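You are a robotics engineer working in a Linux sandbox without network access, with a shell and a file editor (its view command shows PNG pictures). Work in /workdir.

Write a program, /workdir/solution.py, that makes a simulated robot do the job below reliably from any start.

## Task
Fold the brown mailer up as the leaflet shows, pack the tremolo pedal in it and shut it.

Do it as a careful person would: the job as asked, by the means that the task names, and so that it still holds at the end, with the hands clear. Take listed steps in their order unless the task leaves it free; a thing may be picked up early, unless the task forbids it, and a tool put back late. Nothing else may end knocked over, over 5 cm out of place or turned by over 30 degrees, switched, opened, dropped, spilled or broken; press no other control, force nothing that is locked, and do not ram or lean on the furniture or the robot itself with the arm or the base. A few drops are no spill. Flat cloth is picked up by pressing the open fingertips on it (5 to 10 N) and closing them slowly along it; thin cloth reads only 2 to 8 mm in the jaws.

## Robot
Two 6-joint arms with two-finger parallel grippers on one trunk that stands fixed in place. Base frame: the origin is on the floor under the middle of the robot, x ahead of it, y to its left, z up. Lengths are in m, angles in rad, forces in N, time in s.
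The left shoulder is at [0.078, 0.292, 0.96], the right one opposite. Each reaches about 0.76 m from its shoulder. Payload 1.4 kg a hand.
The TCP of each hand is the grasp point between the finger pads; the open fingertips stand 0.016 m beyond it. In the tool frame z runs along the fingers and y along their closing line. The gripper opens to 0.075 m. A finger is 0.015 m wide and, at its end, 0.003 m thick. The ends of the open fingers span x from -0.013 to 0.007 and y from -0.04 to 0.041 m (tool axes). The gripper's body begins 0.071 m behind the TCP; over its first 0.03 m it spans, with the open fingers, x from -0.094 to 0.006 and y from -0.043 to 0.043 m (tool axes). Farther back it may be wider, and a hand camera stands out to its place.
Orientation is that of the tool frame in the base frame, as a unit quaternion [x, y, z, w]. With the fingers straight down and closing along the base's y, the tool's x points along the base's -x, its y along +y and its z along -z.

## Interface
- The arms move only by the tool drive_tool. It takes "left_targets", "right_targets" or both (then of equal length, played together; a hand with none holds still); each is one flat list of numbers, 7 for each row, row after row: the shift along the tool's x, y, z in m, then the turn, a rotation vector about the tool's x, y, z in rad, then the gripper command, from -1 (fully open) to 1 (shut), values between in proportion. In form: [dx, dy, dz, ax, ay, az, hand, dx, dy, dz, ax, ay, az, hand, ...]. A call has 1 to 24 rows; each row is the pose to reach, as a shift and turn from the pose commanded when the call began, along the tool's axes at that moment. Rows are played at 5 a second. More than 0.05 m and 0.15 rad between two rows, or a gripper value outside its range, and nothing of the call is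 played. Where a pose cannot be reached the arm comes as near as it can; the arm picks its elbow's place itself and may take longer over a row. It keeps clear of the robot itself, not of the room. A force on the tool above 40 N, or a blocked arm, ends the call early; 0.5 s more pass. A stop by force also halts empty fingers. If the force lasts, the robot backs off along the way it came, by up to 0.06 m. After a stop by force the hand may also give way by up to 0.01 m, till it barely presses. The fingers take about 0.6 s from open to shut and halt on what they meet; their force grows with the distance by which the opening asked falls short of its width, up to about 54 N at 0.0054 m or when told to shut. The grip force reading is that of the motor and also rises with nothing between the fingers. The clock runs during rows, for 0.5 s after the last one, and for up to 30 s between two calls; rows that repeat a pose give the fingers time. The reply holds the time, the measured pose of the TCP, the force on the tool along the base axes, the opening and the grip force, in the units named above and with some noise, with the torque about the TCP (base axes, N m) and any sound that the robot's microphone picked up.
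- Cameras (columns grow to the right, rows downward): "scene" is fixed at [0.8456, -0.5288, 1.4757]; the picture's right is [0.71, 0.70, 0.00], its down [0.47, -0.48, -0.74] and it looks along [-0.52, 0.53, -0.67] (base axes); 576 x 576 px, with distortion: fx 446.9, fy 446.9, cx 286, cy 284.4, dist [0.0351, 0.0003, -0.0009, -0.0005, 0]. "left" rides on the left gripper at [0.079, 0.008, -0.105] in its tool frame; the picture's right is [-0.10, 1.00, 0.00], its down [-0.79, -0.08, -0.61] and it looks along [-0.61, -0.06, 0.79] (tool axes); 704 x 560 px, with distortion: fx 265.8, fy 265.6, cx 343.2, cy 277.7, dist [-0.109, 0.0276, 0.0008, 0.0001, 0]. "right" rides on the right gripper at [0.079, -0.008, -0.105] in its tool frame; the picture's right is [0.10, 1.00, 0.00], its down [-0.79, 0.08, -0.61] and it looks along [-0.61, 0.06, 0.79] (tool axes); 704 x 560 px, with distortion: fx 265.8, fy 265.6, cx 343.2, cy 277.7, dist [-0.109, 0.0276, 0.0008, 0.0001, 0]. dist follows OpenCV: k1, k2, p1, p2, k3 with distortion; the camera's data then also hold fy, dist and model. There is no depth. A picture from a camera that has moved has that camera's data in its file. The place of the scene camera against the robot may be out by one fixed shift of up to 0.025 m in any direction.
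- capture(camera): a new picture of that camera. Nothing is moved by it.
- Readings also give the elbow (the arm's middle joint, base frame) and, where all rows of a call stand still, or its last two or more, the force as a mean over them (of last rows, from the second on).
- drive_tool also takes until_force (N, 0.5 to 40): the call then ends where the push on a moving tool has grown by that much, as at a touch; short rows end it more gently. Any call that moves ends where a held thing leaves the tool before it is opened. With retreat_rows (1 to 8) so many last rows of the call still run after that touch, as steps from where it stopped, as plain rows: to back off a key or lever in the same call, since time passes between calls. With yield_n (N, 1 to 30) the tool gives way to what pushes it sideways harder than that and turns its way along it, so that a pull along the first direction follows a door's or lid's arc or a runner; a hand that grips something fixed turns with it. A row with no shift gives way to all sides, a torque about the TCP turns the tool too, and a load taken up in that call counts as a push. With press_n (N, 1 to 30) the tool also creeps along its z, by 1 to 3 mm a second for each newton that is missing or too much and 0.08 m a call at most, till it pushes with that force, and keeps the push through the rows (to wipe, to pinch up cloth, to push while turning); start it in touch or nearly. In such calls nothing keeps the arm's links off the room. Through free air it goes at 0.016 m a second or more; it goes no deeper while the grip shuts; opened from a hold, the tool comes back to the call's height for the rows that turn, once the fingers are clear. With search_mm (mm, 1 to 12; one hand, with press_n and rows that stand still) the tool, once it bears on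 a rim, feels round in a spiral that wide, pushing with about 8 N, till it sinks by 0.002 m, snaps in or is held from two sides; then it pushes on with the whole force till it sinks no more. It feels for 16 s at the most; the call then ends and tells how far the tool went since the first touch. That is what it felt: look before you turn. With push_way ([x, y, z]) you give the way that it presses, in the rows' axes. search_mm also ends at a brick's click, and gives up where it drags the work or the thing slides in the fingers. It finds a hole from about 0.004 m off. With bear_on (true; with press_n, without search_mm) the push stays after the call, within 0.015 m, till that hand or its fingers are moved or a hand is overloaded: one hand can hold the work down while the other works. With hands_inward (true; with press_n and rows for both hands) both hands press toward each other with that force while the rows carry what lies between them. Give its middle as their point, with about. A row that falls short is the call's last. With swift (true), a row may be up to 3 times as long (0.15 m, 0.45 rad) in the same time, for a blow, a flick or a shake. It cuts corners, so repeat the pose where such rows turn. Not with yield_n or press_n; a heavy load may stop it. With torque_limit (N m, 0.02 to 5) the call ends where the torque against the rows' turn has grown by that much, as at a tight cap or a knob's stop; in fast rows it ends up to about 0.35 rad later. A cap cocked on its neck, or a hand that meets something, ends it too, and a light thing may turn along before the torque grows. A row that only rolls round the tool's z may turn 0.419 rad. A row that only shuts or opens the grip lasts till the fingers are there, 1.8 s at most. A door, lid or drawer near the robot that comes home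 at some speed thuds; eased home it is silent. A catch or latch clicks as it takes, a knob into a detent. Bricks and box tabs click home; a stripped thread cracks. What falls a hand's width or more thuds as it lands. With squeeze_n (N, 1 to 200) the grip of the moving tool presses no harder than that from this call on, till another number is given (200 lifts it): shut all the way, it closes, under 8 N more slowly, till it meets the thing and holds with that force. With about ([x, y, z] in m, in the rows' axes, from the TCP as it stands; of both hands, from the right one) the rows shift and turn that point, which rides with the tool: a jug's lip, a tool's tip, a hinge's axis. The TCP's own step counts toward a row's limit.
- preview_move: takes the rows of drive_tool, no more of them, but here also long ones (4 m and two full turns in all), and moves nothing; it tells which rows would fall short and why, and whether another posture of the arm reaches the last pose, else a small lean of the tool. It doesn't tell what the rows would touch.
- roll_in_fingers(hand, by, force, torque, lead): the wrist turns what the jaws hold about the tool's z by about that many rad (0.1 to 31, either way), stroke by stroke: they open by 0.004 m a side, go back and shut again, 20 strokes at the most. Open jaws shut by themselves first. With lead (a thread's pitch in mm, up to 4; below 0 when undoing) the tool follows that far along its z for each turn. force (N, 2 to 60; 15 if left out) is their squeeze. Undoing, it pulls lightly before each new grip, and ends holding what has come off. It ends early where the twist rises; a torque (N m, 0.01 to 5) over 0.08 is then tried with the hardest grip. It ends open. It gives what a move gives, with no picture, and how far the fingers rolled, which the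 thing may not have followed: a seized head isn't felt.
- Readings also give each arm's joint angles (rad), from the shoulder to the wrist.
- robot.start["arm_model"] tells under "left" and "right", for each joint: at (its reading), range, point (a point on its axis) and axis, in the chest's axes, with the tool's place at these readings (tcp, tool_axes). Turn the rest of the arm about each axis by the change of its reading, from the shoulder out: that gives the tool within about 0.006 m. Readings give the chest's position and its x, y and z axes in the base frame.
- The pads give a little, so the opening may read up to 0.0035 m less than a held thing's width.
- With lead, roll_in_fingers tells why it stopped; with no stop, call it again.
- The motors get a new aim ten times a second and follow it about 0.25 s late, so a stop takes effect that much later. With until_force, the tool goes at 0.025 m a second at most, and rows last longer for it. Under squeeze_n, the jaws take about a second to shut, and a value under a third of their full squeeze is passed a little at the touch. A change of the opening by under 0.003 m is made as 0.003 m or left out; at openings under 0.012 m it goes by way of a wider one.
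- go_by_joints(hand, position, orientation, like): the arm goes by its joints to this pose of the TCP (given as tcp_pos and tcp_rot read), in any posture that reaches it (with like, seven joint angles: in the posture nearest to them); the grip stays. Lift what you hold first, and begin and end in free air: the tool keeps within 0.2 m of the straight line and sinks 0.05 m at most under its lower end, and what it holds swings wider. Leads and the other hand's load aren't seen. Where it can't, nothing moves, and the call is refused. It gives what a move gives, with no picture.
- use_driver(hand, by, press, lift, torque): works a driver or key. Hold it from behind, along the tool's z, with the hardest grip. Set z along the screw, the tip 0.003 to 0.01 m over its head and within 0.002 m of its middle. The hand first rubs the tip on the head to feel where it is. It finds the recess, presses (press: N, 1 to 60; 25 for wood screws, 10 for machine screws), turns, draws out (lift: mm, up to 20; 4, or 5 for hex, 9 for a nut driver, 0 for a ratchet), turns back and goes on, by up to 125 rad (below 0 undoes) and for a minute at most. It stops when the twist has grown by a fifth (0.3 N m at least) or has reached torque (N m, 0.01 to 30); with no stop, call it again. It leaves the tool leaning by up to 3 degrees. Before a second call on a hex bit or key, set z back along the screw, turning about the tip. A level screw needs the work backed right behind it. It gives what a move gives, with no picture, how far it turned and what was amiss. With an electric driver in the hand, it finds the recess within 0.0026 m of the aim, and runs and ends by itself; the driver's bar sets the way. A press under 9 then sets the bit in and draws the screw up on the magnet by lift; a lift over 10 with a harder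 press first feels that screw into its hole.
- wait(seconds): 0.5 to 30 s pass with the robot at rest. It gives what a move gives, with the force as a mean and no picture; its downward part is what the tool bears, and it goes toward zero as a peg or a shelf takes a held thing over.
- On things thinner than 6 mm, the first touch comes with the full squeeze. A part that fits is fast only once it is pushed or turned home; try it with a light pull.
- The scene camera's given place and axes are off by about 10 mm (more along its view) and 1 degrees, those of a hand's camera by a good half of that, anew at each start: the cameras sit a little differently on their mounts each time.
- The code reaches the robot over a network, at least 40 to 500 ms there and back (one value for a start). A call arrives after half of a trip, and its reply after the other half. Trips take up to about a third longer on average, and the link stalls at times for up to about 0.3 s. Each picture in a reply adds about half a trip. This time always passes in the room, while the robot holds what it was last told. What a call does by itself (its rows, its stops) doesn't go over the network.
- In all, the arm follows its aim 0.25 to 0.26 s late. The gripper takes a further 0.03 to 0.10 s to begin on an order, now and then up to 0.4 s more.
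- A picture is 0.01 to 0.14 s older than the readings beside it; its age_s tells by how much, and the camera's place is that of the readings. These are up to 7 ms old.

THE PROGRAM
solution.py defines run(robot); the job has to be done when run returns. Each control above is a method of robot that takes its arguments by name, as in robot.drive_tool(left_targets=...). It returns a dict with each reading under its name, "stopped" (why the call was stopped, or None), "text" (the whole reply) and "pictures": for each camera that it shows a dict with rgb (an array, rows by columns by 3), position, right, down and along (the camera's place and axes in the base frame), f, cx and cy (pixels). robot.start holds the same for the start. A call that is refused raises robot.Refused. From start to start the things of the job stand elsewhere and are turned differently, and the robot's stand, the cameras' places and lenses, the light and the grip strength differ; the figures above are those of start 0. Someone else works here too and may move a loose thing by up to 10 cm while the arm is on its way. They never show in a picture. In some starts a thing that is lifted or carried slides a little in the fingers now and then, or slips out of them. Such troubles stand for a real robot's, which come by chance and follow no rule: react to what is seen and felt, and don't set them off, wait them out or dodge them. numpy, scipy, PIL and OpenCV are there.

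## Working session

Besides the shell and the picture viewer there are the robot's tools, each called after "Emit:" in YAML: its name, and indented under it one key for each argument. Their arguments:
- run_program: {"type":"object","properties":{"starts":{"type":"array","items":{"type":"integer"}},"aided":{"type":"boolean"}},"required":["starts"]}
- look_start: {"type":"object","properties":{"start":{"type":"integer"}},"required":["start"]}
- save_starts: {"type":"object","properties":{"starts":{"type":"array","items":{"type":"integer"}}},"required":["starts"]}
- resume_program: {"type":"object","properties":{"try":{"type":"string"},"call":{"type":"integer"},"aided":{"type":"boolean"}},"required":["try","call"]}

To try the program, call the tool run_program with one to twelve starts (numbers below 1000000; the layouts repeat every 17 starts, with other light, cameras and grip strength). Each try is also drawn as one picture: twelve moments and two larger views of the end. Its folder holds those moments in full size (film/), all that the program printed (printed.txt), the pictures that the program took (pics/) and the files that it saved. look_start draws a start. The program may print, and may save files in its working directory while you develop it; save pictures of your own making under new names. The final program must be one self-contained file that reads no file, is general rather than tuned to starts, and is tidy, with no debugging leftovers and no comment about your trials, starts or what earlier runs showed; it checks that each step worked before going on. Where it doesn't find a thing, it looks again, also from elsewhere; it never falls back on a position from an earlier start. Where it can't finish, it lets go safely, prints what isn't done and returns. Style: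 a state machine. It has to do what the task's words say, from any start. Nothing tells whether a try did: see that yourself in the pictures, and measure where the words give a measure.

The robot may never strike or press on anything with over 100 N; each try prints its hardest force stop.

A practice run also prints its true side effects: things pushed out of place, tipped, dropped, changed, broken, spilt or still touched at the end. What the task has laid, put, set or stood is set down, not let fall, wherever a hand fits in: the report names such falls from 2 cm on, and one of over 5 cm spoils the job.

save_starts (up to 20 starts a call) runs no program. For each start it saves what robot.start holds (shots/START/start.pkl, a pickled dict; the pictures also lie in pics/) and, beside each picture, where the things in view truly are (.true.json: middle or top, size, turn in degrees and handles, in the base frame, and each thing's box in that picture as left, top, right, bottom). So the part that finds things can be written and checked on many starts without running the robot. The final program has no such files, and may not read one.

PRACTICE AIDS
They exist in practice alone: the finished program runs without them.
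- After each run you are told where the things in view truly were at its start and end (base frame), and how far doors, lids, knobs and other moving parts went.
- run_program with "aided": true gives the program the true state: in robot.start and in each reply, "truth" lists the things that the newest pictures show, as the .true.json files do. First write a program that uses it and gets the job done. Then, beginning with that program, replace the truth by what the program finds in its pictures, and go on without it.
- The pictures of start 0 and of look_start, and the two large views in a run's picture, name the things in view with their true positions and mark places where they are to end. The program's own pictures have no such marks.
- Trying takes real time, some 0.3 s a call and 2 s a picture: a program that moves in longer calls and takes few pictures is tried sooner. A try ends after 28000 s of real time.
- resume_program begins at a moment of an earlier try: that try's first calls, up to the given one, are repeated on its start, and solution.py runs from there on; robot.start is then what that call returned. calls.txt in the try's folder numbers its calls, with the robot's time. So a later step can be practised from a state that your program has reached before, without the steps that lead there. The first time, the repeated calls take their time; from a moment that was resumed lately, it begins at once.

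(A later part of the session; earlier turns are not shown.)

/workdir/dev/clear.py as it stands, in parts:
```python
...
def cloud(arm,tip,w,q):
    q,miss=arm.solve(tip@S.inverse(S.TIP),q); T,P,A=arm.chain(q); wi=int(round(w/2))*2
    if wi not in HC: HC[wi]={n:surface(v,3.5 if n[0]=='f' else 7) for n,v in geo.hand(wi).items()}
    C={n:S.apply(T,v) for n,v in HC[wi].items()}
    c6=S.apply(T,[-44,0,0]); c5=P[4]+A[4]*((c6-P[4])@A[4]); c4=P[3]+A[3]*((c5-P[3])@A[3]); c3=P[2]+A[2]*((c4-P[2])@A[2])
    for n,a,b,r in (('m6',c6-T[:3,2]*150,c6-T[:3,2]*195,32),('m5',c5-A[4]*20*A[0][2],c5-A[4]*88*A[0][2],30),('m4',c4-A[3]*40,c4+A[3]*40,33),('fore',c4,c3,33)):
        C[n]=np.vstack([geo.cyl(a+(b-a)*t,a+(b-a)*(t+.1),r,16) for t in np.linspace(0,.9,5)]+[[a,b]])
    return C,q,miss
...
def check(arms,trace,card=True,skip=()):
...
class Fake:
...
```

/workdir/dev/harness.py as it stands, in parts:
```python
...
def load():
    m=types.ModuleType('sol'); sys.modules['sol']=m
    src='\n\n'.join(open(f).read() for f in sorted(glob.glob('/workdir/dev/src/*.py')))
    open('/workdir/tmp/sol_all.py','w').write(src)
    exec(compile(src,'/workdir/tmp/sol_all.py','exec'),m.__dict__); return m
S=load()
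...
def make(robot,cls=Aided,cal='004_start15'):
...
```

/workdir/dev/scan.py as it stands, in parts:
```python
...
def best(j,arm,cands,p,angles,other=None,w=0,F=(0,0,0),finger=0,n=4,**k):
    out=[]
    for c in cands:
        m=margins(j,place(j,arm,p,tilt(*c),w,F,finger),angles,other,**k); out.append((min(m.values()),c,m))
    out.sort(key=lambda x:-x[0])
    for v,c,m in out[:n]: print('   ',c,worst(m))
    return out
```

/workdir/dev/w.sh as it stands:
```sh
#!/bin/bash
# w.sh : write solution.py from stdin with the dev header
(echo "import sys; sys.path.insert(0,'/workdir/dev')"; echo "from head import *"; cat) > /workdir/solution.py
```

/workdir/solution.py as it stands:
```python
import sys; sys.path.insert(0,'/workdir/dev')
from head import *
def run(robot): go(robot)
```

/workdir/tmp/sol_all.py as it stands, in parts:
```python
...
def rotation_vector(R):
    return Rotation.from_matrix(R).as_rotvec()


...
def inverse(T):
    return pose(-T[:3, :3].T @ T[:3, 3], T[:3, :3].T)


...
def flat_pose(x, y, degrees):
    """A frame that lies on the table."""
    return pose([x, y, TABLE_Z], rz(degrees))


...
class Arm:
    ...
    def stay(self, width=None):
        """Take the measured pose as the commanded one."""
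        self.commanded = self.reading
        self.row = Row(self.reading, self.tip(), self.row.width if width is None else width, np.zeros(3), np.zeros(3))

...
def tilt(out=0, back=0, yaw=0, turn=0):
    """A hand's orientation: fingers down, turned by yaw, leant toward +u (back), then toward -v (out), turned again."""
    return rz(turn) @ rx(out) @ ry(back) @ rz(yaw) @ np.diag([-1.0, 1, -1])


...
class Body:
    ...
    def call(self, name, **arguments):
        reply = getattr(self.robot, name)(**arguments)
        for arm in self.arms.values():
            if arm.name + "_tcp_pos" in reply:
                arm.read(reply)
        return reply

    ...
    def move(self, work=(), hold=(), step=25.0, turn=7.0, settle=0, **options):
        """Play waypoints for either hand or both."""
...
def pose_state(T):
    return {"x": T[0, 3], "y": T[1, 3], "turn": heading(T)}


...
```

```bash
cd /workdir; grep -A26 "^142 " runs/080_start31/texts.txt | grep -v -i "truth\|chest" | cut -c1-220 | head -30; grep -A22 "^141 " runs/080_start31/texts.txt | grep -E "tcp_pos|force|joint" | cut -c1-200; cd dev; python3 - <<'E'
from clear import *
arms,tr=pickle.load(open('/workdir/runs/080_start31/trace.pkl','rb'))
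check(arms,[t for t in tr if 135<t['call']<142])
arms,tr=pickle.load(open('/workdir/runs/080_start18/trace.pkl','rb'))
check(arms,[t for t in tr if 132<t['call']<143])
E
grep -E "calib|look#(9|10)" ../runs/080_start31/log.txt
```

```text
142 time: 377.8
left_tcp_pos: [0.4169, 0.1076, 0.7627]
left_tcp_rot: [0.637, 0.748, -0.071, 0.174]
left_wrist_force: [-0.2, 0.7, 5.8]
left_moment: [0.03, 0.04, -0.01]
left_width: 0.0
left_grasp_force: 44.0
left_joint angles: [0.49, 0.614, 0.0, 1.951, 0.258, 1.361, -0.885]
left_elbow: [0.2122, 0.2189, 1.176]
right_tcp_pos: [0.3868, 0.0229, 0.7815]
right_tcp_rot: [0.776, -0.382, 0.042, -0.5]
right_wrist_force: [-2.2, -1.6, 1.7]
right_moment: [0.01, -0.02, 0.04]
right_width: 0.0
right_grasp_force: 44.6
right_joint angles: [0.798, 0.71, 0.0, 2.424, -1.031, 1.368, -1.314]
right_elbow: [0.194, -0.163, 1.16]
right joints allow a turn about the tool's z of: [3.491, -0.698]
stops so far: 1, the hardest at 40 N
stopped in row 6 (left hand): the force on the tool passed its limit at 40 N (the readings are from after the stop); the commanded pose is now the measured one
143 time: 382.0
left_tcp_pos: [0.396, 0.2474, 0.8721]
left_tcp_rot: [0.635, 0.75, -0.06, 0.173]
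left_wrist_force: [1.0, -0.4, 0.4]
left_moment: [-0.03, -0.01, 0.02]
left_tcp_pos: [0.4151, 0.1072, 0.7617]
left_wrist_force: [-0.2, 1.1, 13.7]
left_grasp_force: 44.2
left_joint angles: [0.492, 0.611, 0.0, 1.963, 0.244, 1.356, -0.876]
right_tcp_pos: [0.3768, 0.0199, 0.7846]
right_wrist_force: [-1.2, 0.6, 2.1]
right_grasp_force: 44.6
right_joint angles: [0.862, 0.66, 0.0, 2.44, -0.981, 1.525, -1.141]
left joints allow a turn about the tool's z of: [1.047, -3.142]
left_tcp_pos: [0.4169, 0.1076, 0.7627]
140 raise_fron cmd L.plate R.f-10 13; r.f10~F 3
141 raise_fron r.f10~F 3
137 raise_fron cmd L.plate R.f-10 14; r.f10~F 1
138 raise_fron r.f10~F 1
139 raise_fron r.f10~F 0
1 calibrate: R[0,-169,131] F[-2,-1,1] w0 L[0,171,130] F[0,0,1] w0 box[-36,-30,48,0,0] 
5 calibrate: R[-52,-128,99] F[1,1,0] w0 L[-52,131,99] F[0,-1,0] w0 box[-48,-19,-1,0,0] 
8 calibrate: R[-21,-142,110] F[1,1,1] w0 L[-21,142,109] F[1,0,0] w0 box[2,6,0,0,0] 
11 calibrate: R[30,-141,111] F[-2,0,0] w0 L[30,142,108] F[-1,0,0] w0 box[-1,4,0,0,0] 
   calib n9 misfit 0.9 max 1.5 gauge [-4.7, 5.5, 1.1] at [350.0, 30.0, 59.0] 3s
69 calibrate: R[-1,-168,127] F[0,1,0] w0 L[1,171,131] F[-1,0,-1] w0 
73 calibrate: R[-9,-134,95] F[0,0,1] w0 L[-10,134,98] F[0,1,1] w0 
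76 calibrate: R[-52,-133,99] F[0,-1,-1] w0 L[-52,134,102] F[2,-1,0] w0 
79 calibrate: R[-51,-126,100] F[0,0,0] w0 L[-51,128,102] F[0,0,0] w0 box[4,-1,0,0,1] 
82 calibrate: R[-30,-134,96] F[-1,0,0] w0 L[-31,135,96] F[0,1,0] w0 
85 calibrate: R[-21,-138,108] F[1,1,0] w0 L[-21,139,111] F[0,-1,0] w0 box[1,4,0,0,1] 
88 calibrate: R[48,-132,114] F[-2,0,1] w0 L[49,134,115] F[-1,1,-1] w0 
91 calibrate: R[20,-133,120] F[-2,0,0] w0 L[22,135,122] F[-1,1,0] w0 
94 calibrate: R[29,-139,110] F[0,0,0] w0 L[30,141,112] F[-2,1,0] w0 
   calib n19 misfit 1.3 max 2.3 gauge [-6.8, 8.6, 1.2] at [380.0, 61.0, 13.0] 6s
   look#9 588 0.98 err [-0.0, 0.1, -0.1] lbe-16/-16 B88/88 rbe-16/-16 2.7s
   look#10 454 0.80 err [-0.3, -0.2, -0.1] lbe-16/-12 B81/72 F51/50 rbe-16/-12 8.6s
```

```bash
cd /workdir; ls runs/080_start31 runs/080_start31/film | head -50; ls runs/080_start31/pics | tail -8; grep -A22 "^157 " runs/080_start31/texts.txt | grep -E "tcp_pos|force|joint|stop" | cut -c1-200
```

```text
runs/080_start31:
calls.txt
film
film.png
log.txt
looks.pkl
pedals.pkl
pics
printed.txt
solution.py
texts.txt
trace.pkl

runs/080_start31/film:
00_0s.png
01_25s.png
02_51s.png
03_76s.png
04_102s.png
05_131s.png
06_158s.png
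07_198s.png
08_255s.png
09_327s.png
10_391s.png
11_442s.png
184_scene.json
184_scene.png
198_left.json
198_left.png
199_right.json
199_right.png
200_scene.json
200_scene.png
left_tcp_pos: [0.4292, 0.109, 0.7632]
left_wrist_force: [1.1, -0.4, 2.8]
left_grasp_force: 44.7
left_joint angles: [0.483, 0.637, 0.0, 1.909, 0.251, 1.403, -0.761]
right_tcp_pos: [0.4125, 0.0121, 0.7804]
right_wrist_force: [-0.2, -1.1, 0.9]
right_grasp_force: 44.8
right_joint angles: [0.677, 0.716, 0.0, 2.361, -0.929, 1.187, -1.436]
right joints allow a turn about the tool's z of: [3.491, -0.524]
stops so far: 2, the hardest at 40 N
stopped in row 5 (left hand): the force on the tool passed its limit at 40 N (the readings are from after the stop); the commanded pose is now the measured one
```

```bash
cd /workdir; python3 - <<'E'
import cv2,numpy as np
d='runs/080_start31/'
a=[cv2.imread(d+p) for p in('film/10_391s.png','pics/200_scene.png','pics/199_right.png')]
print([x.shape for x in a])
a=[cv2.resize(x,(int(x.shape[1]*560/x.shape[0]),560)) for x in a]
cv2.imwrite('tmp/a.png',np.hstack(a))
E
```

```text
[(400, 640, 3), (576, 576, 3), (560, 704, 3)]
```

View /workdir/tmp/a.png

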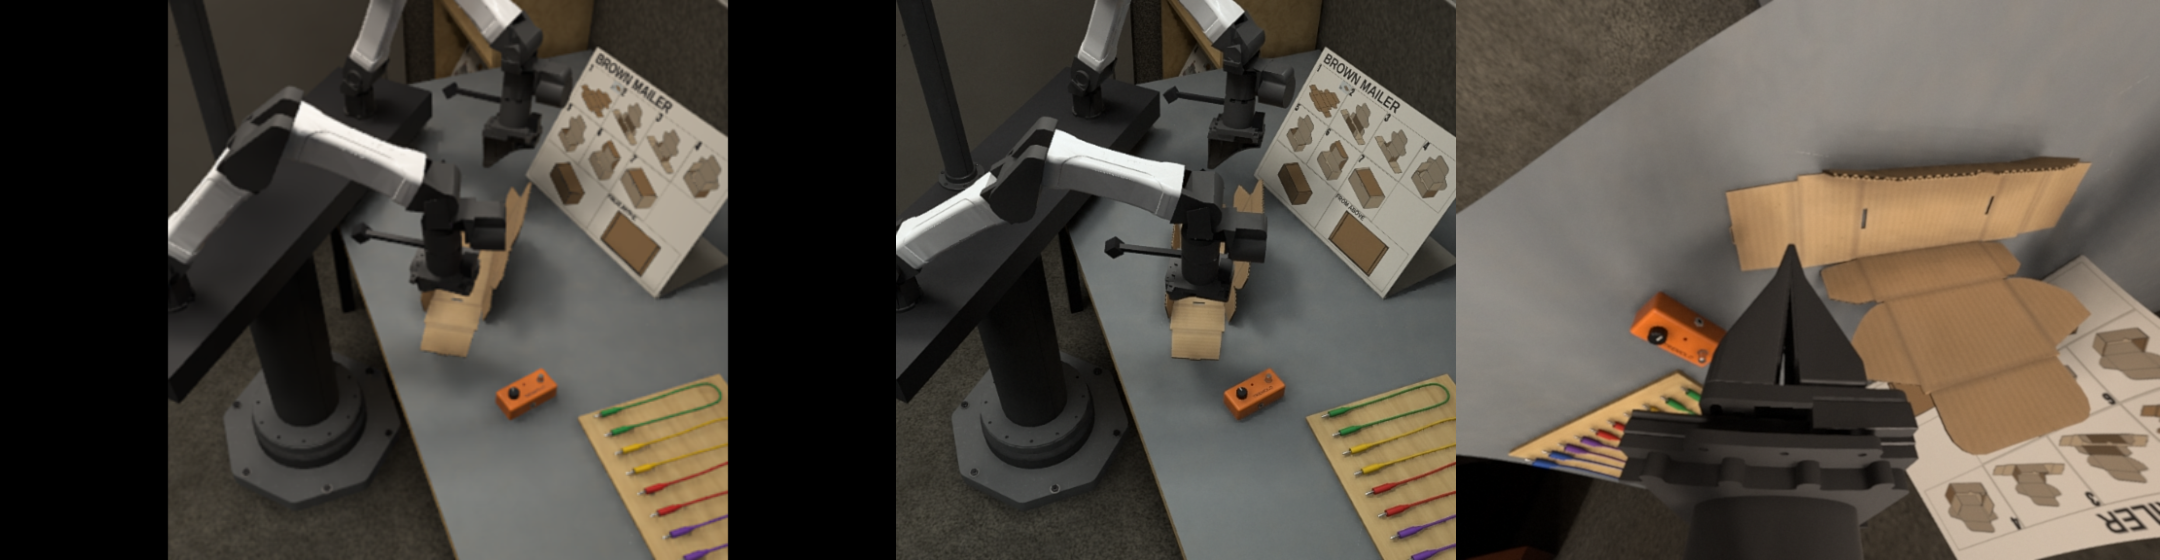

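```bash
cd /workdir; for p in 18:138 17:138 21:121 23:110 25:118; do s=${p%:*}; c=${p#*:}; for k in $c $((c+1)) $((c+2)); do echo -n "$s $k "; grep -A16 "^$k " runs/080_start$s/texts.txt | grep -E "left_tcp_pos|wrist_force|right_tcp_pos" | head -4 | tr '\n' ' ' | sed 's/_wrist_force//g;s/_tcp_pos//g'; echo; done; done; grep -n "" runs/080_start31/calls.txt | sed -n '141,143p' | cut -c1-1500
```

```text
18 138 left: [0.4175, 0.1127, 0.7606] left: [1.0, 0.4, 11.8] right: [0.3747, 0.0222, 0.7891] right: [-1.1, 0.3, 3.3] 
18 139 left: [0.4178, 0.1142, 0.7606] left: [0.5, 0.8, 5.9] right: [0.3883, 0.0229, 0.7738] right: [-8.0, -7.2, 16.4] 
18 140 left: [0.4178, 0.1142, 0.7605] left: [0.5, 0.2, 9.3] right: [0.3889, 0.0237, 0.7729] right: [-3.7, -1.7, 10.5] 
17 138 left: [0.4111, 0.1139, 0.7613] left: [0.5, 0.6, 11.9] right: [0.3779, 0.0239, 0.7847] right: [-1.0, -0.9, 3.0] 
17 139 left: [0.4117, 0.1147, 0.7613] left: [-0.5, -0.3, 9.7] right: [0.39, 0.0273, 0.7684] right: [-8.1, -3.7, 14.8] 
17 140 left: [0.4117, 0.1146, 0.7614] left: [-0.8, 0.2, 12.9] right: [0.3907, 0.027, 0.7671] right: [-1.1, -0.4, 9.3] 
21 121 
21 122 
21 123 
23 110 left: [0.3418, 0.1645, 0.9579] left: [0.3, -0.7, -0.5] right: [0.3411, 0.0004, 0.7951] right: [0.7, 1.0, 2.6] 
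23 111 left: [0.3418, 0.1646, 0.9579] left: [1.3, 0.5, -0.2] right: [0.3463, -0.0678, 0.8542] right: [1.0, 0.4, 0.3] 
23 112 left: [0.4046, 0.2354, 0.8753] left: [-1.0, 0.0, 0.3] right: [0.4371, -0.1116, 0.8746] right: [-0.3, -1.1, 0.1] 
25 118 left: [0.3465, 0.2362, 0.8627] left: [-0.5, 0.1, -0.3] right: [0.3886, -0.0896, 0.8674] right: [0.2, 0.0, 0.6] 
25 119 left: [0.3465, 0.2362, 0.8627] left: [-0.5, 0.1, -0.3] right: [0.3886, -0.0896, 0.8674] right: [0.2, 0.0, 0.6] 
25 120 left: [0.3388, 0.1657, 0.8634] left: [1.5, 0.1, -0.3] right: [0.3887, -0.0896, 0.8674] right: [-1.0, 1.0, -0.3] 
141:141 375.7 s drive_tool
142:142 377.8 s drive_tool
143:143 382.0 s drive_tool
```

```bash
cd /workdir/dev; cat geo.py; cat > /tmp/m1.py <<'E'
"measured hand-hand distances along traces"
import sys; sys.path.insert(0,'/workdir/dev')
from clear import *
from collections import defaultdict
W=defaultdict(list)
for d in sorted(sum([glob.glob('/workdir/runs/%s*'%r) for r in sys.argv[1:]],[])):
    arms,tr=pickle.load(open(d+'/trace.pkl','rb')); A={a.name:a for a in arms.values()}
    for t in tr:
        if t['tag'] in('calibrate','rest','find_pedal','recover'): continue
        C={h:cloud(A[h],v[2],v[1],v[0])[0] for h,v in t['now'].items()}
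        names={h:np.concatenate([[p]*len(V) for p,V in C[h].items()]) for h in C}; P={h:np.vstack(list(C[h].values())) for h in C}
        dd,k=cKDTree(P['left']).query(P['right'],distance_upper_bound=22); j=dd.argmin()
        if dd[j]<22: W[t['tag'],names['left'][k[j]],names['right'][j]].append('%s:%d=%.0f'%(d[-2:],t['call'],dd[j]))
for k,v in W.items(): print(*k,' '.join(v[:14]))
E
python3 /tmp/m1.py 080
```

```text
"offline collision model (mm)"
from util import *
from lib0 import Kin,inv,pose,joints,read_pose
from scipy.spatial import ConvexHull
def th(z): return np.interp(-z,[-16,0,10,30,55],[2.5,5,7,14,23])
def cyl(a,b,r,n=10):
    a,b=np.array(a,float),np.array(b,float); d=(b-a)/np.linalg.norm(b-a); e=np.cross(d,[.3,.5,.8]); e/=np.linalg.norm(e); f=np.cross(d,e)
    t=np.arange(n)*2*np.pi/n; c=r*(np.cos(t)[:,None]*e+np.sin(t)[:,None]*f); return np.vstack([a+c,b+c])
def hand(w):
    "convex pieces in the tool frame"
    P={}
    for s in (1,-1):
        for k,poly in enumerate(([(6.5,16),(-5,16),(-20,0),(-40,-20),(10,-20)],[(-40,-20),(10,-20),(15,-55),(-90,-55),(-90,-46),(-60,-36)])):
            P['f%d%d'%(s,k)]=np.array([(x,s*(w/2+t*th(z)),z) for x,z in poly for t in (0,1)])
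    y=max(43,w/2+25); P['plate']=np.array([(x,b*y,z) for x in (-94,6) for b in (1,-1) for z in (-55,-85)])
    P['cyl']=cyl((-44,0,-85),(-44,0,-150),30); P['stalk']=cyl((-15,0,-135),(80,0,-118),9); P['cam']=cyl((79,0,-105),(95,0,-126),20)
    return P
def arm(k,q,w):
    T,Pj,A=k.fk(q,True); Pj=Pj*1000
    P={n:v@T[:3,:3].T+T[:3,3]*1000 for n,v in hand(w).items()}
    z=T[:3,2]; c6=T[:3,3]*1000+T[:3,:3]@[-44,0,0]
    c5=Pj[4]+A[4]*((c6-Pj[4])@A[4]); c4=Pj[3]+A[3]*((c5-Pj[3])@A[3]); d=(c5-c4)/np.linalg.norm(c5-c4)
    P['m6']=cyl(c6-z*150,c5-z*5,32); P['m5']=cyl(c5-A[4]*20,c5-A[4]*88,30)
    P['m4']=cyl(c4-A[3]*40,c4+A[3]*40,32); c3=Pj[2]+A[2]*((c4-Pj[2])@A[2]); P['fore']=cyl(c4,c3,33)
    return P,(c3,c4,c5,c6)
if __name__=='__main__':
    ims=[]
    for i,h in ((15,'right'),(1,'left'),(2,'right')):
        s,_=load_start(i); k=Kin(s['arm_model'][h]); q=joints(s,h); P,C=arm(k,q,75); p=s['pictures']['scene']
        T,Pj,A=k.fk(q,True)
        if i==15: print(np.round((Pj-T[:3,3])@T[:3,:3]*1000),np.round(A@T[:3,:3],2),k.rng,np.round((np.array(C)-T[:3,3]*1000)@T[:3,:3]))
        im=cv2.resize((255*(p['rgb']/255.)**0.6).astype(np.uint8),None,fx=1.2,fy=1.2)
        for n,v in P.items():
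            x=proj(p,cam_T(p),v/1000)*1.2; cv2.polylines(im,[cv2.convexHull(x.astype(np.int32))],True,(255,0,0))
        ims.append(im)
    Image.fromarray(np.hstack(ims)).save('../tmp/a.png')
close_lid plate f11 18:340=18
slide_blank plate plate 29:45=21 29:46=20
```

```bash
cd /workdir/dev; cat > /tmp/m2.py <<'E'
"commanded hand-hand distances along traces"
import sys; sys.path.insert(0,'/workdir/dev')
from clear import *
from collections import defaultdict
def cmdgaps(arms,tr,lim=30):
    A={a.name:a for a in arms.values()}; cmd={}; out=[]
    for t in tr:
        n=max(len(v) for v in t['rows'].values()); best=(lim,)
        for i in sorted(set(list(range(0,n,3))+[n-1])):
            for h,r in t['rows'].items(): cmd[h]=r[min(i,len(r)-1)]
            if len(cmd)<2 or t['tag'] in('calibrate','rest','find_pedal','recover'): continue
            C={h:cloud(A[h],cmd[h][0]@S.TIP,cmd[h][1],t['now'][h][0])[0] for h in A}
            names={h:np.concatenate([[p]*len(V) for p,V in C[h].items()]) for h in C}; P={h:np.vstack(list(C[h].values())) for h in C}
            dd,k=cKDTree(P['left']).query(P['right'],distance_upper_bound=lim); j=dd.argmin()
            if dd[j]<best[0]: best=(dd[j],names['left'][k[j]],names['right'][j],i,n)
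        if len(best)>1: out.append((t['call'],t['tag'],*best))
    return out
if __name__=='__main__':
  for d in sys.argv[1:]:
    print(d,'; '.join('%d %s %.0f L.%s R.%s %d/%d'%o for o in cmdgaps(*pickle.load(open('/workdir/runs/'+d+'/trace.pkl','rb')),35)))
E
python3 /tmp/m2.py 080_start18 080_start31 080_start28
```

```text
080_start18 137 raise_front 14 L.plate R.f-10 9/14; 138 raise_front 25 L.plate R.f-10 0/4; 141 raise_front 27 L.plate R.f-11 3/9; 334 fold_tuck 19 L.plate R.f11 6/19; 335 release_front 22 L.plate R.f11 6/7; 336 let_go 22 L.plate R.f11 0/4; 340 close_lid 6 L.plate R.f11 4/5; 341 close_lid 13 L.plate R.f11 0/8; 342 close_lid 26 L.f-10 R.f10 8/9; 343 close_lid 26 L.f-10 R.f10 0/6
080_start31 140 raise_front 13 L.plate R.f-10 12/14; 141 raise_front 23 L.plate R.f-11 0/4; 155 raise_front 15 L.plate R.f-10 9/14; 156 raise_front 24 L.plate R.f-11 0/4
080_start28 117 raise_front 11 L.plate R.f-10 9/14; 118 raise_front 24 L.plate R.f-10 0/4; 121 raise_front 24 L.plate R.f-10 3/9; 330 fold_tuck 27 L.plate R.f11 6/19; 331 release_front 24 L.plate R.f10 6/7; 332 let_go 24 L.plate R.f10 0/4; 336 close_lid 10 L.plate R.f11 4/5; 337 close_lid 16 L.plate R.f11 0/8; 338 close_lid 27 L.f-10 R.f10 8/9; 339 close_lid 24 L.plate R.f10 0/6
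```

```bash
cd /workdir; for s in 25 23; do echo "## $s"; grep -E "roll_side|!!" runs/080_start$s/log.txt | cut -c1-150 | head -22; done; for s in 17 18 28; do echo "## $s"; grep -E "roll_side|!!.*click" runs/080_start$s/log.txt | cut -c1-130 | grep -v "F\[.*w\(26\|0\) " ; done
```

```text
## 25
158 roll_side: R[-2,-148,35] F[0,0,-1] w0 ro42
160 roll_side: R[1,-50,27] F[1,0,3] w34 ro89 rt98 ri47
161 roll_side: g25 R[2,-80,24] F[-2,0,11] w9 rfe90 rt69 ri111 rbe90
162 roll_side: g26 R[0,-81,21] F[-5,-2,24] w9 
163 roll_side: g26 R[-5,-84,13] F[-6,-3,31] w9 rt74 ri106
   !! heard: click | stopped in row 3 (right hand): the force on the tool passed its limit at 40 N (the readings are from after the stop); the command
!!!! HITCH right side locked a move was stopped: stopped in row 3 (right hand): the force on the tool passed its limit at 40 N (the readings are from 
179 roll_side: R[-11,-152,24] F[0,0,-2] w0 box[0,4,0,0,1] 
181 roll_side: R[-11,-54,11] F[0,-1,1] w34 box[0,4,0,0,1] 
182 roll_side: g10 R[-7,-78,8] F[2,3,0] w9 box[0,4,0,0,1] 
183 roll_side: g10 R[-9,-78,4] F[0,0,14] w9 box[0,4,0,0,0] 
184 roll_side: g34 R[-14,-80,-1] F[0,1,26] w9 box[0,4,0,0,0] 
185 roll_side: g35 R[-17,-81,-5] F[4,2,27] w9 box[0,4,0,0,1] 
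186 roll_side: g34 R[-18,-80,-7] F[2,1,35] w9 box[0,4,0,0,0] 
187 roll_side: g34 R[-8,-78,3] F[0,0,20] w9 box[0,4,0,0,1] 
188 roll_side: R[-25,-172,99] F[1,1,1] w26 box[0,4,-1,0,0] 
!!!! HITCH right side locked the side did not click home
## 23
169 roll_side: R[-2,-148,37] F[1,-1,-1] w0 ro42
171 roll_side: R[1,-51,26] F[-2,-2,2] w34 ro90 ri47 rt99
172 roll_side: g25 R[2,-81,21] F[0,-1,4] w9 rfe90 rbe90 ri102 rt79
173 roll_side: g25 R[0,-80,18] F[-3,-3,18] w9 
   !! heard: click
174 roll_side: g25 R[-5,-84,12] F[-3,-2,26] w9 
175 roll_side: g25 R[-6,-85,8] F[-3,-2,30] w9 ri87 rt94
176 roll_side: g25 R[2,-81,17] F[-4,-3,15] w9 
177 roll_side: R[-19,-168,112] F[1,-1,0] w26 
226 roll_side: L[-3,-148,34] F[0,0,-1] w0 lo40
228 roll_side: L[0,-50,23] F[0,-1,3] w34 lo90 lt99 li50
229 roll_side: g52 L[2,-80,20] F[0,-1,8] w9 lfe90 lt68 li112 lbe90
230 roll_side: g50 L[0,-79,17] F[-2,-2,22] w9 
231 roll_side: g50 L[-4,-81,11] F[-6,-3,28] w9 
232 roll_side: g51 L[-7,-82,8] F[-6,-2,36] w9 
   !! stopped in row 2 (left hand): the force on the tool passed its limit at 41 N (the readings are from after the stop); the commanded pose is now t
!!!! HITCH left side locked a move was stopped: stopped in row 2 (left hand): the force on the tool passed its limit at 41 N (the readings are from af
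248 roll_side: L[-13,-152,25] F[1,1,-2] w0 
   !! stopped in row 3 (left hand): the force on the tool passed its limit at 41 N (the readings are from after the stop); the commanded pose is now t
!!!! HITCH left side locked a move was stopped: stopped in row 3 (left hand): the force on the tool passed its limit at 41 N (the readings are from af
## 17
188 roll_side: R[2,-50,27] F[0,-1,1] w34 ri46 rt98 ro90
189 roll_side: g7 R[3,-80,23] F[-2,-2,4] w9 ri110 rfe90 rt70 rbe90
   !! heard: click
190 roll_side: g8 R[1,-80,15] F[1,0,10] w9 ri99 rt82
191 roll_side: g8 R[-4,-80,6] F[4,1,8] w9 
192 roll_side: g7 R[-2,-79,10] F[3,1,-3] w9 
257 roll_side: L[0,-52,21] F[-1,-1,2] w33 lo90 lt99 li52
258 roll_side: g6 L[2,-82,18] F[0,-1,4] w9 lt78 lfe90 li103 lbe90
   !! heard: click
259 roll_side: g6 L[-1,-82,12] F[0,0,8] w9 lt81 li99
260 roll_side: g6 L[-6,-83,4] F[1,2,12] w9 lt84 li97
261 roll_side: g6 L[-3,-81,7] F[1,0,0] w9 
## 18
211 roll_side: R[2,-51,26] F[0,0,2] w34 ro91 rbe96 rt98 ri48
212 roll_side: g18 R[3,-81,21] F[-1,-1,6] w9 rfe90 rbe90 rt69 ri111
   !! heard: click
213 roll_side: g18 R[2,-82,17] F[-2,-3,19] w9 rt80 ri100
214 roll_side: g20 R[-2,-83,9] F[-1,-1,21] w9 
215 roll_side: g18 R[3,-80,14] F[1,-1,5] w9 
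267 roll_side: L[2,-51,25] F[-1,-1,2] w33 lt99 lo90 li49
268 roll_side: g11 L[3,-81,20] F[1,-1,7] w9 lbe90 lt70 li110 lfe90
   !! heard: click
269 roll_side: g11 L[1,-81,16] F[-1,-1,14] w9 lt80 li101
270 roll_side: g11 L[-2,-81,8] F[2,0,14] w9 
271 roll_side: g11 L[1,-80,12] F[4,0,0] w9 
## 28
191 roll_side: R[2,-49,25] F[0,-1,4] w33 box[-1,2,0,0,0] rbe96 ri48 rt99 ro91
192 roll_side: g28 R[3,-78,21] F[0,-1,7] w9 box[-1,2,0,0,0] rbe90 ri104 rt77 rfe90
193 roll_side: g29 R[2,-80,18] F[-4,-1,20] w9 box[-1,2,0,0,0] 
   !! heard: click
194 roll_side: g29 R[-3,-82,11] F[-3,-2,26] w9 box[-1,2,0,0,0] ri100 rt80
195 roll_side: g29 R[-4,-84,7] F[-5,-1,33] w9 ri91 rt89
196 roll_side: g28 R[4,-80,17] F[-5,-1,17] w9 box[0,2,0,0,0] ri87 rt94
248 roll_side: L[3,-51,24] F[-2,-1,2] w33 lo90 lt99 li49
   !! heard: click
249 roll_side: g7 L[4,-81,21] F[-2,-1,7] w9 lbe90 lt80 li101 lfe90
250 roll_side: g7 L[1,-80,15] F[1,-1,8] w9 
251 roll_side: g6 L[2,-79,16] F[2,0,2] w9 
```

```bash
cd /workdir; grep -B3 -A14 "HITCH left side up" runs/080_start17/log.txt | cut -c1-150 | head -24; for s in 17 18 19 21 23 25 27 28 29 31; do echo -n "$s: "; grep -A1 "get_under" runs/080_start$s/log.txt | grep get_under | awk 'NR%3==2{printf "%s %s | ",$3,$4}'; echo; done;  grep -B1 -A16 "^241 " runs/080_start17/texts.txt | grep -E "^2|left|stop" | head -12| cut -c1-150
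```

```text
227 hold_front: g54 R[-52,37,33] F[-1,3,24] w3 lbe97
228 get_under: L[-12,-207,7] F[-2,0,0] w40 
   !! stopped in row 4 (left hand): the force on the tool passed its limit at 40 N (the readings are from after the stop); the commanded pose is now t
!!!! HITCH left side up a move was stopped: stopped in row 4 (left hand): the force on the tool passed its limit at 40 N (the readings are from after 
230 recover: L[-17,-196,112] F[0,0,-1] w40 box[2,1,0,0,1] 
231 recover: R[-50,-179,111] F[0,0,-1] w22 
232 rest: R[-4,-178,114] F[-1,0,0] w22 L[0,176,113] F[2,-1,0] w40 
   look#19 332 0.83 err [0.6, 0.1, 0.3] lbe89/97 lw-23/-4 1.1s
== recovered call 235 t=622 wall=1796 ri97 rfe89 rt83 ro90 rbe89 F90 lfe95 lbe97 B88 lw-4
236 hold_front: R[-49,91,106] F[-1,1,-1] w44 
237 hold_front: R[-52,42,32] F[0,0,0] w44 
238 hold_front: g54 R[-56,46,25] F[-2,3,25] w2 box[-3,0,0,0,1] 
   look#20 292 0.91 err [-1.0, -0.4, -0.4] lbe89/97 lw-22/-4 1.0s
241 get_under: L[-12,-211,6] F[-2,0,0] w40 
242 get_under: L[-12,-211,0] F[0,0,11] w40 
243 get_under: L[-15,-199,11] F[1,0,0] w40 lo5
244 raise_side: L[-15,-190,7] F[0,-3,0] w40 lt3 li3
245 raise_side: g54 L[-13,-174,22] F[-1,4,0] w2 box[2,0,-1,0,0] lt10 li12
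17: L[134,-121,0] F[1,0,10] | R[-11,-208,-1] F[0,0,3] | L[-12,-211,6] F[-2,0,0] | 
18: L[134,-120,-1] F[-1,-2,6] | R[-14,-208,-1] F[1,0,7] | L[-12,-208,-1] F[-1,1,8] | 
19: L[134,-121,-1] F[-2,-1,8] | 
21: 
23: L[134,-120,-1] F[-1,-2,7] | R[-13,-207,-2] F[0,-1,5] | L[-12,-209,-1] F[2,0,9] | 
25: L[135,-122,0] F[0,-2,9] | R[-12,-207,-2] F[0,0,3] | 
27: L[133,-121,-1] F[-1,-1,10] | 
28: L[134,-121,0] F[2,0,8] | R[-12,-208,-2] F[0,0,8] | L[-13,-208,-1] F[0,-1,11] | 
29: 
31: L[134,-120,0] F[2,-1,10] | 
240 taken
241 time: 635.9
left_tcp_pos: [0.4104, 0.2034, 0.7646]
left_tcp_rot: [0.053, 0.995, -0.083, -0.004]
left_wrist_force: [-1.5, -0.2, 0.5]
left_moment: [-0.02, 0.01, 0.0]
left_width: 0.0399
left_grasp_force: 0.0
left_joint angles: [0.185, 0.75, 0.0, 1.7, 0.677, 1.407, 0.08]
left_elbow: [0.257, 0.2631, 1.153]
```

```bash
cd /workdir; cp -r dev/src dev/src_old3; dev/w.sh <<'E'
from scipy.spatial.transform import Rotation
def run(robot):
    j=make(robot,cls=Dev,cal=None); j.box=S.TABLE; a=j.arms[-1]
    def off(t): 
        D=S.inverse(a.commanded)@a.reading; print(t,np.round(a.reading[:3,3]-a.commanded[:3,3],1),np.round(np.degrees(S.rotation_vector(D[:3,:3])),1),j.time)
    def probe(t):
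        for p in ([400,-200,100],[430,-170,130],[400,-200,100],[370,-230,70],[400,-200,100]):
            j.move([Way(p,tilt(12),0)],settle=1); off(t)
    def resync():
        T=a.commanded
        try:
            r=j.call('go_by_joints',hand='right',position=[float(x) for x in T[:3,3]/1000],orientation=[float(x) for x in Rotation.from_matrix(T[:3,:3]).as_quat()],like=[float(x) for x in np.insert(a.q,2,0)])
            print(r['text'][-400:])
        except robot.Refused as e: print('refused',e)
        off('after joints')
    probe('fresh'); resync(); probe('resynced')
    try: j.move([Way([400,-200,10],tilt(45,0,90))]); j.move([Way([400,-200,0],force=[0,0,-20])],until_force=10)
    except S.Hitch as h: print(h)
    probe('stopped'); resync(); probe('resynced')
    try: j.move([Way([900,-200,100])])
    except S.Hitch as h: print(h); a.stay()
    probe('reach'); resync(); probe('resynced')
    j.move([Way(width=30)],squeeze_n=10); j.move([Way(width=6),Way(),Way()]); print(a.opening,j.grasp); j.move([Way(width=0),Way(),Way()]); print(a.opening,j.grasp)
    j.move([Way(width=26),Way()],squeeze_n=200); print(a.opening,j.grasp)
E
```

```text
(no output)
```

Emit:
run_program:
  starts: [15]
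  aided: true

```text
start 15: the program ran to its end; ended at 69 s after 40 calls; force stops 0; side effects: none; picture: runs/081_start15/film.png
truly, at the start (base frame, m): brown mailer middle [0.38, 0.055, 0.741], turned -80.0 degrees; tremolo pedal middle [0.605, -0.161, 0.756], turned 73.0 degrees; brown mailer inside top [0.384, 0.055, 0.743], turned -80.0 degrees; brown mailer left front ear middle [0.29, 0.141, 0.741], turned to -0.0 degrees (shut 90.0, open 0.0); brown mailer left outer wall middle [0.361, 0.166, 0.741], turned to -0.0 degrees (shut 90.0, open 0.0); brown mailer front wall middle [0.306, 0.042, 0.741], turned to 0.0 degrees (shut 90.0, open 0.0); brown mailer right front ear middle [0.324, -0.056, 0.741], turned to -0.0 degrees (shut 90.0, open 0.0); brown mailer left wall top middle [0.355, 0.198, 0.741], turned to -0.0 degrees (shut 90.0, open 0.0); brown mailer right inner wall middle [0.41, -0.119, 0.741], turned to -0.0 degrees (shut 90.0, open 0.0); brown mailer right wall top middle [0.404, -0.088, 0.741], turned to -0.0 degrees (shut 90.0, open 0.0); brown mailer right outer wall middle [0.399, -0.056, 0.741], turned to -0.0 degrees (shut 90.0, open 0.0); brown mailer left inner wall middle [0.35, 0.229, 0.741], turned to -0.0 degrees (shut 90.0, open 0.0); brown mailer left back ear middle [0.436, 0.166, 0.741], turned to 0.0 degrees (shut 90.0, open 0.0); brown mailer back wall middle [0.454, 0.068, 0.741], turned to -0.0 degrees (shut 90.0, open 0.0); brown mailer right back ear middle [0.469, -0.031, 0.741], turned to 0.0 degrees (shut 90.0, open 0.0); brown mailer left lid wing middle [0.511, 0.172, 0.741], turned to 0.0 degrees (shut 90.0, open 0.0)
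truly, at the end (base frame, m): brown mailer middle [0.38, 0.055, 0.741], turned -80.0 degrees; tremolo pedal middle [0.605, -0.161, 0.756], turned 73.0 degrees; brown mailer inside top [0.384, 0.055, 0.743], turned -80.0 degrees; brown mailer right inner wall middle [0.41, -0.119, 0.741], turned to -0.0 degrees (shut 90.0, open 0.0); brown mailer right wall top middle [0.404, -0.088, 0.741], turned to -0.0 degrees (shut 90.0, open 0.0); brown mailer right outer wall middle [0.399, -0.056, 0.741], turned to -0.0 degrees (shut 90.0, open 0.0); tremolo rate knob middle [0.597, -0.186, 0.777], turned to 140.0 degrees (shut 0.0, open 270.0); brown mailer right front ear middle [0.324, -0.056, 0.741], turned to -0.0 degrees (shut 90.0, open 0.0); brown mailer left front ear middle [0.29, 0.141, 0.741], turned to -0.0 degrees (shut 90.0, open 0.0); brown mailer right back ear middle [0.469, -0.031, 0.741], turned to 0.0 degrees (shut 90.0, open 0.0); brown mailer left outer wall middle [0.361, 0.166, 0.741], turned to -0.0 degrees (shut 90.0, open 0.0); brown mailer front wall middle [0.306, 0.042, 0.741], turned to 0.0 degrees (shut 90.0, open 0.0); tremolo footswitch middle [0.611, -0.134, 0.778], slid to -0.0 (shut 0.0, open 0.003); brown mailer left wall top middle [0.355, 0.198, 0.741], turned to -0.0 degrees (shut 90.0, open 0.0); brown mailer left inner wall middle [0.35, 0.229, 0.741], turned to -0.0 degrees (shut 90.0, open 0.0); brown mailer left back ear middle [0.436, 0.166, 0.741], turned to 0.0 degrees (shut 90.0, open 0.0)
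truly, parts that move: brown mailer left front ear turns from 90 (shut) to 0 (open) degrees: -0 at the start, -0 to -0 on the way, -0 at the end; brown mailer left outer wall turns from 90 (shut) to 0 (open) degrees: -0 at the start, -0 to -0 on the way, -0 at the end; brown mailer front wall turns from 90 (shut) to 0 (open) degrees: 0 at the start, 0 to 0 on the way, 0 at the end; brown mailer right front ear turns from 90 (shut) to 0 (open) degrees: -0 at the start, -0 to -0 on the way, -0 at the end; brown mailer left wall top turns from 90 (shut) to 0 (open) degrees: -0 at the start, -0 to -0 on the way, -0 at the end; brown mailer right inner wall turns from 90 (shut) to 0 (open) degrees: -0 at the start, -0 to -0 on the way, -0 at the end; brown mailer right wall top turns from 90 (shut) to 0 (open) degrees: -0 at the start, -0 to -0 on the way, -0 at the end; brown mailer right outer wall turns from 90 (shut) to 0 (open) degrees: -0 at the start, -0 to -0 on the way, -0 at the end
0, -1.4, -0.3]
right_moment: [-0.03, -0.04, 0.01]
right_width: 0.0
right_grasp_force: 40.1
right_joint angles: [0.159, 0.532, 0.0, 1.665, 0.906, 1.368, 0.159]
right_elbow: [0.2121, -0.276, 1.1879]
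chest position: [0.0, 0.0, 0.96]
chest axes: [[1.0, 0.0, 0.0], [0.0, 1.0, 0.0], [0.0, 0.0, 1.0]]
after joints [ 1.3 -1.4 -0.1] [ 0.3 -0.2 -0.1] 8.8
resynced [ 1.3 -1.4 -0.2] [ 0.3 -0.2 -0.1] 9.9
resynced [ 1.3 -0.6  0.3] [ 0.1 -0.2 -0.3] 11.3
resynced [ 0.2  0.2 -0.2] [0.4 0.4 0.4] 12.7
resynced [ 0.4 -1.6  0.2] [0.4 0.4 0.4] 14.1
resynced [ 2.  -2.4  0.9] [ 0.2 -0.2 -0.3] 15.6
stopped [1.6 0.7 0.7] [-0.  -0.2 -0.5] 24.9
stopped [-0.1  1.5  1.9] [-0.5 -0.4 -0.2] 26.4
stopped [-1.1  0.6  0.1] [-0.   0.5  0.3] 27.8
stopped [-1.3  0.6 -0.4] [0.2 0.4 0.1] 29.2
stopped [0.9 0.4 0.7] [-0.1 -0.2 -0.2] 30.6
108]
right_tcp_pos: [0.4072, -0.2137, 0.8417]
right_tcp_rot: [-0.012, 0.997, 0.074, 0.014]
right_wrist_force: [-0.5, 0.2, 0.6]
right_moment: [0.0, 0.0, 0.0]
right_width: 0.0
right_grasp_force: 39.8
right_joint angles: [0.161, 0.552, 0.0, 1.682, 0.857, 1.428, 0.14]
right_elbow: [0.2159, -0.2751, 1.1851]
chest position: [0.0, 0.0, 0.96]
chest axes: [[1.0, 0.0, 0.0], [0.0, 1.0, 0.0], [0.0, 0.0, 1.0]]
after joints [0.9 0.4 0.7] [-0.1 -0.3 -0.4] 31.4
resynced [1.  0.4 0.7] [-0.1 -0.3 -0.4] 32.4
resynced [1.7 0.2 0.8] [-0.6 -0.5 -0.3] 33.8
resynced [ 0.1  0.9 -0.6] [-0.   0.4  0.2] 35.2
resynced [-0.4  0.8 -0.4] [0.2 0.5 0.3] 36.6
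resynced [0.9 1.3 0.4] [-0.1 -0.2 -0.2] 38.1
reach [-0.6 -1.5 -0. ] [ 0.1  0.7 -0.2] 48.8
reach [0.1 0.2 0.9] [-0.5 -0.2 -0.3] 50.3
reach [-0.8  0.5  0.1] [-0.   0.5  0.3] 51.7
reach [-0.4  0.7 -0.5] [0.2 0.1 0.1] 53.1
reach [ 2.1 -0.5  1.5] [-0.1 -0.3 -0.4] 54.5
08]
right_tcp_pos: [0.4069, -0.2145, 0.842]
right_tcp_rot: [-0.011, 0.997, 0.074, 0.012]
right_wrist_force: [1.2, -0.2, 0.3]
right_moment: [0.0, -0.01, 0.01]
right_width: 0.0
right_grasp_force: 39.5
right_joint angles: [0.159, 0.553, 0.0, 1.681, 0.862, 1.428, 0.14]
right_elbow: [0.2168, -0.275, 1.1849]
chest position: [0.0, 0.0, 0.96]
chest axes: [[1.0, 0.0, 0.0], [0.0, 1.0, 0.0], [0.0, 0.0, 1.0]]
after joints [ 0.6 -0.4  1. ] [-0.1 -0.1 -0.2] 55.3
resynced [ 0.5 -0.4  0.9] [-0.1 -0.1 -0.2] 56.3
resynced [-0.1  1.1  0.6] [-0.6 -0.5 -0.3] 57.8
resynced [-0.6  1.7  0.8] [-0.1  0.3  0.2] 59.1
resynced [-1.3  1.3 -1.1] [0.3 0.6 0.2] 60.6
resynced [1.2 0.8 0.1] [-0.1 -0.3 -0.4] 62.0
6.1000000000000005 {'left': 0.1, 'right': 0.0}
0.0 {'left': 0.0, 'right': 9.8}
25.9 {'left': 0.1, 'right': 0.2}
```

```bash
cd /workdir/dev; cat > /tmp/g1.py <<'E'
"margins of the early strokes against the blank's place"
import sys,io,re,contextlib; sys.path.insert(0,'/workdir/dev')
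from clear import *
os.chdir('/workdir/tmp')
S.require=lambda *a:None
def margins(place,steps,card=False,keys=r'j\d|body|leaflet|miss|L\.|elbow'):
    j=make(Fake(15),cls=Dev,cal=None); j.verbose=False; j.look=lambda *a,**k:None
    j.rawbox=j.tbox=j.box=S.flat_pose(*place); j.ttilt=(0,0); j.mailer.update(S.pose_state(j.tbox)); j.tang={}; j.rest()
    for side,name,*ang in steps:
        j.side=side
        if ang: j.mailer.update(ang[0])
        getattr(j,name)()
    b=io.StringIO()
    with contextlib.redirect_stdout(b): check(j.arms,j.trace,card=card)
    W={}
    for l in b.getvalue().split('\n'):
        if not l: continue
        c,tag,rest=l.split(' ',2)
        for it in rest.split('; '):
            k,v=it.rsplit(' ',1)
            if re.search(keys,k): W[tag+':'+k]=min(W.get(tag+':'+k,99),int(v))
    dev=max(np.linalg.norm((r[0]@S.TIP)[:3,3]-r[2][:3,3]) for t in j.trace for rows in t['rows'].values() for r in rows)
    return 'dev%.0f '%dev+'; '.join('%s %d'%kv for kv in W.items())
if __name__=='__main__':
  for place in eval(sys.argv[1]):
    print(place,margins(place,eval(sys.argv[2])))
E
python3 /tmp/g1.py "[(385,60,10),(395,60,4),(395,60,13),(377,60,4),(377,60,13)]" "[(1,'lift_wing'),(1,'raise_back')]"; echo;  python3 /tmp/g1.py "[(385,60,10),(365,60,14),(375,60,14),(375,50,10),(375,70,10),(395,60,10)]" "[(-1,'lift_front',{'back':88})]"; for s in 17 18 19 23 25 27 28 31; do echo -n "$s: "; python3 - <<E
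import pickle,sys; sys.path.insert(0,'/workdir/dev'); import harness
L=pickle.load(open('/workdir/runs/080_start$s/looks.pkl','rb'))
print(' | '.join('%s %d %d %d'%(l['tag'][:7],l['truth']['x'],l['truth']['y'],l['truth']['turn']) for l in L if l['tag'] in('open_way','back_wall','start_front_wall','front_wall')))
E
grep -E "calib n1" ../runs/080_start$s/log.txt | tail -1 | grep -o "at.*\]"; done
```

```text
(385, 60, 10) dev147 lift_wing:l.f11 leaflet -2; lift_wing:l.plate leaflet -4; raise_back:l.plate leaflet -14; raise_back:l.m5 leaflet -41; raise_back:l.m6 leaflet -8; raise_back:r j6 7
(395, 60, 4) dev149 get_under:l.f11 leaflet -7; get_under:l.plate leaflet -8; lift_wing:l.plate leaflet -18; lift_wing:l.f11 leaflet -15; raise_back:l.f11 leaflet -4; raise_back:l.plate leaflet -24; raise_back:l.cyl leaflet -7; raise_back:l.m6 leaflet -23; raise_back:l.m5 leaflet -59
(395, 60, 13) dev146 press:r j6 4; get_under:l.f11 leaflet -3; get_under:l.plate leaflet -4; lift_wing:l.plate leaflet -5; lift_wing:l.f11 leaflet -3; let_go:r j6 4; raise_back:l.plate leaflet -18; raise_back:l.f11 leaflet -1; raise_back:l.m5 leaflet -40; raise_back:l.m6 leaflet -10; raise_back:r j6 1; raise_back:cmd r j6 1
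(377, 60, 4) dev147 lift_wing:l.plate leaflet -7; lift_wing:l.f11 leaflet -4; raise_back:l.plate leaflet -13; raise_back:l.m5 leaflet -48; raise_back:l.m6 leaflet -12
(377, 60, 13) dev145 press:r j6 6; let_go:r j6 6; raise_back:l.plate leaflet -7; raise_back:l.m5 leaflet -29; raise_back:r j6 3; raise_back:cmd r j6 3

(385, 60, 10) dev32 
(365, 60, 14) dev31 lift_front:r.plate body 7; lift_front:cmd r.plate body 7
(375, 60, 14) dev32 
(375, 50, 10) dev31 lift_front:r.plate body 11
(375, 70, 10) dev32 lift_front:r.plate body 11
(395, 60, 10) dev32 
17: open_wa 380 59 11 | back_wa 371 56 14 | start_f 390 80 8 | front_w 394 82 10
at [379.0, 59.0, 12.0]
18: open_wa 382 60 11 | back_wa 372 56 15 | start_f 394 77 7 | front_w 401 79 9
at [383.0, 60.0, 12.0]
19: open_wa 378 60 6 | back_wa 370 59 10
at [378.0, 61.0, 6.0]
23: open_wa 386 75 12 | back_wa 374 72 17 | start_f 390 80 8 | front_w 394 80 9
at [387.0, 75.0, 13.0]
25: open_wa 379 60 12 | back_wa 375 57 15 | start_f 393 80 8 | front_w 396 81 9
at [378.0, 58.0, 13.0]
27: open_wa 378 61 13
at [379.0, 60.0, 14.0]
28: open_wa 382 65 11 | back_wa 370 62 16 | start_f 392 76 8 | front_w 394 76 8
at [383.0, 65.0, 11.0]
31: open_wa 380 60 13 | back_wa 372 55 17 | start_f 391 78 8
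at [380.0, 61.0, 13.0]
```

```bash
cd /workdir; grep -A22 "== back wall" runs/080_start19/log.txt | cut -c1-250; grep -E "calib n" runs/080_start19/log.txt; grep -E "raise_back|press" runs/080_start19/log.txt | cut -c1-150 | tail -11
```

```text
== back wall call 122 t=281 wall=692 B87 lbe-14 rbe-14 lw26
   !! right hand out of reach, approached as far as the arm can: row 20 (row 20: the arm would meet the robot's body; short by 0.005 m and 0.035 rad)
!!!! HITCH start front wall a pose was out of reach
124 recover: L[16,-174,178] F[1,0,-1] w0 
125 recover: R[-118,-178,118] F[0,0,0] w36 
126 rest: R[3,-179,115] F[-1,1,0] w36 L[-1,175,114] F[-1,0,1] w0 
   look#8 480 0.94 err [-0.5, -0.3, 0.1]  1.2s
== recovered call 129 t=302 wall=725 B87 lbe-14 rbe-14 lw26
130 lift_front: R[-108,-44,71] F[0,0,2] w36 L[13,15,179] F[-1,0,0] w0 
131 lift_front: L[147,16,152] F[-1,1,-1] w0 box[6,0,0,20,18] B76
   !! right hand out of reach, approached as far as the arm can: row 1 (row 1: the arm would meet the robot's body; short by 0.008 m and 0.017 rad)
!!!! HITCH start front wall a pose was out of reach
133 recover: L[148,-176,149] F[1,0,0] w0 box[3,2,0,0,0] lbe-11 rbe-12 L0
134 recover: R[-129,-178,157] F[0,0,0] w22 box[3,2,0,0,0] 
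135 rest: R[-13,-182,143] F[-2,0,0] w22 L[0,176,113] F[1,0,0] w0 box[3,2,0,0,0] 
   look#9 441 0.94 err [-0.8, -1.2, 0.4]  1.4s
== recovered call 138 t=329 wall=772 B76 lbe-11 rbe-12 lw26
GAVE UP
   calib n9 misfit 1.0 max 1.4 gauge [16.7, -5.2, -0.3] at [381.0, 118.0, -32.0] 3s
   calib n19 misfit 1.4 max 2.1 gauge [15.4, -5.2, -0.8] at [378.0, 61.0, 6.0] 5s
99 press: R[74,16,-11] F[7,-5,18] w0 
110 press: R[-30,47,-8] F[4,-3,20] w0 
111 raise_back: L[120,-138,25] F[0,0,1] w0 
112 raise_back: L[121,-63,43] F[1,-3,-2] w0 box[2,-3,-3,0,0] B33 L4 lw34
113 raise_back: L[5,-55,54] F[3,-1,5] w0 box[2,-3,-3,0,0] B135 L-2 lw26
114 raise_back: R[-39,85,0] F[0,0,10] w0 box[-5,-4,1,0,0] 
115 raise_back: L[-8,-56,35] F[4,-2,12] w0 box[-5,-4,1,0,0] B145 lbe-22 rbe-22 L3 rw-3
117 raise_back: L[10,-189,128] F[1,1,0] w0 box[-9,-1,4,0,0] B87 lbe-14 rbe-14
118 raise_back: R[-30,109,61] F[0,-1,-2] w0 box[-9,-1,4,0,0] 
```

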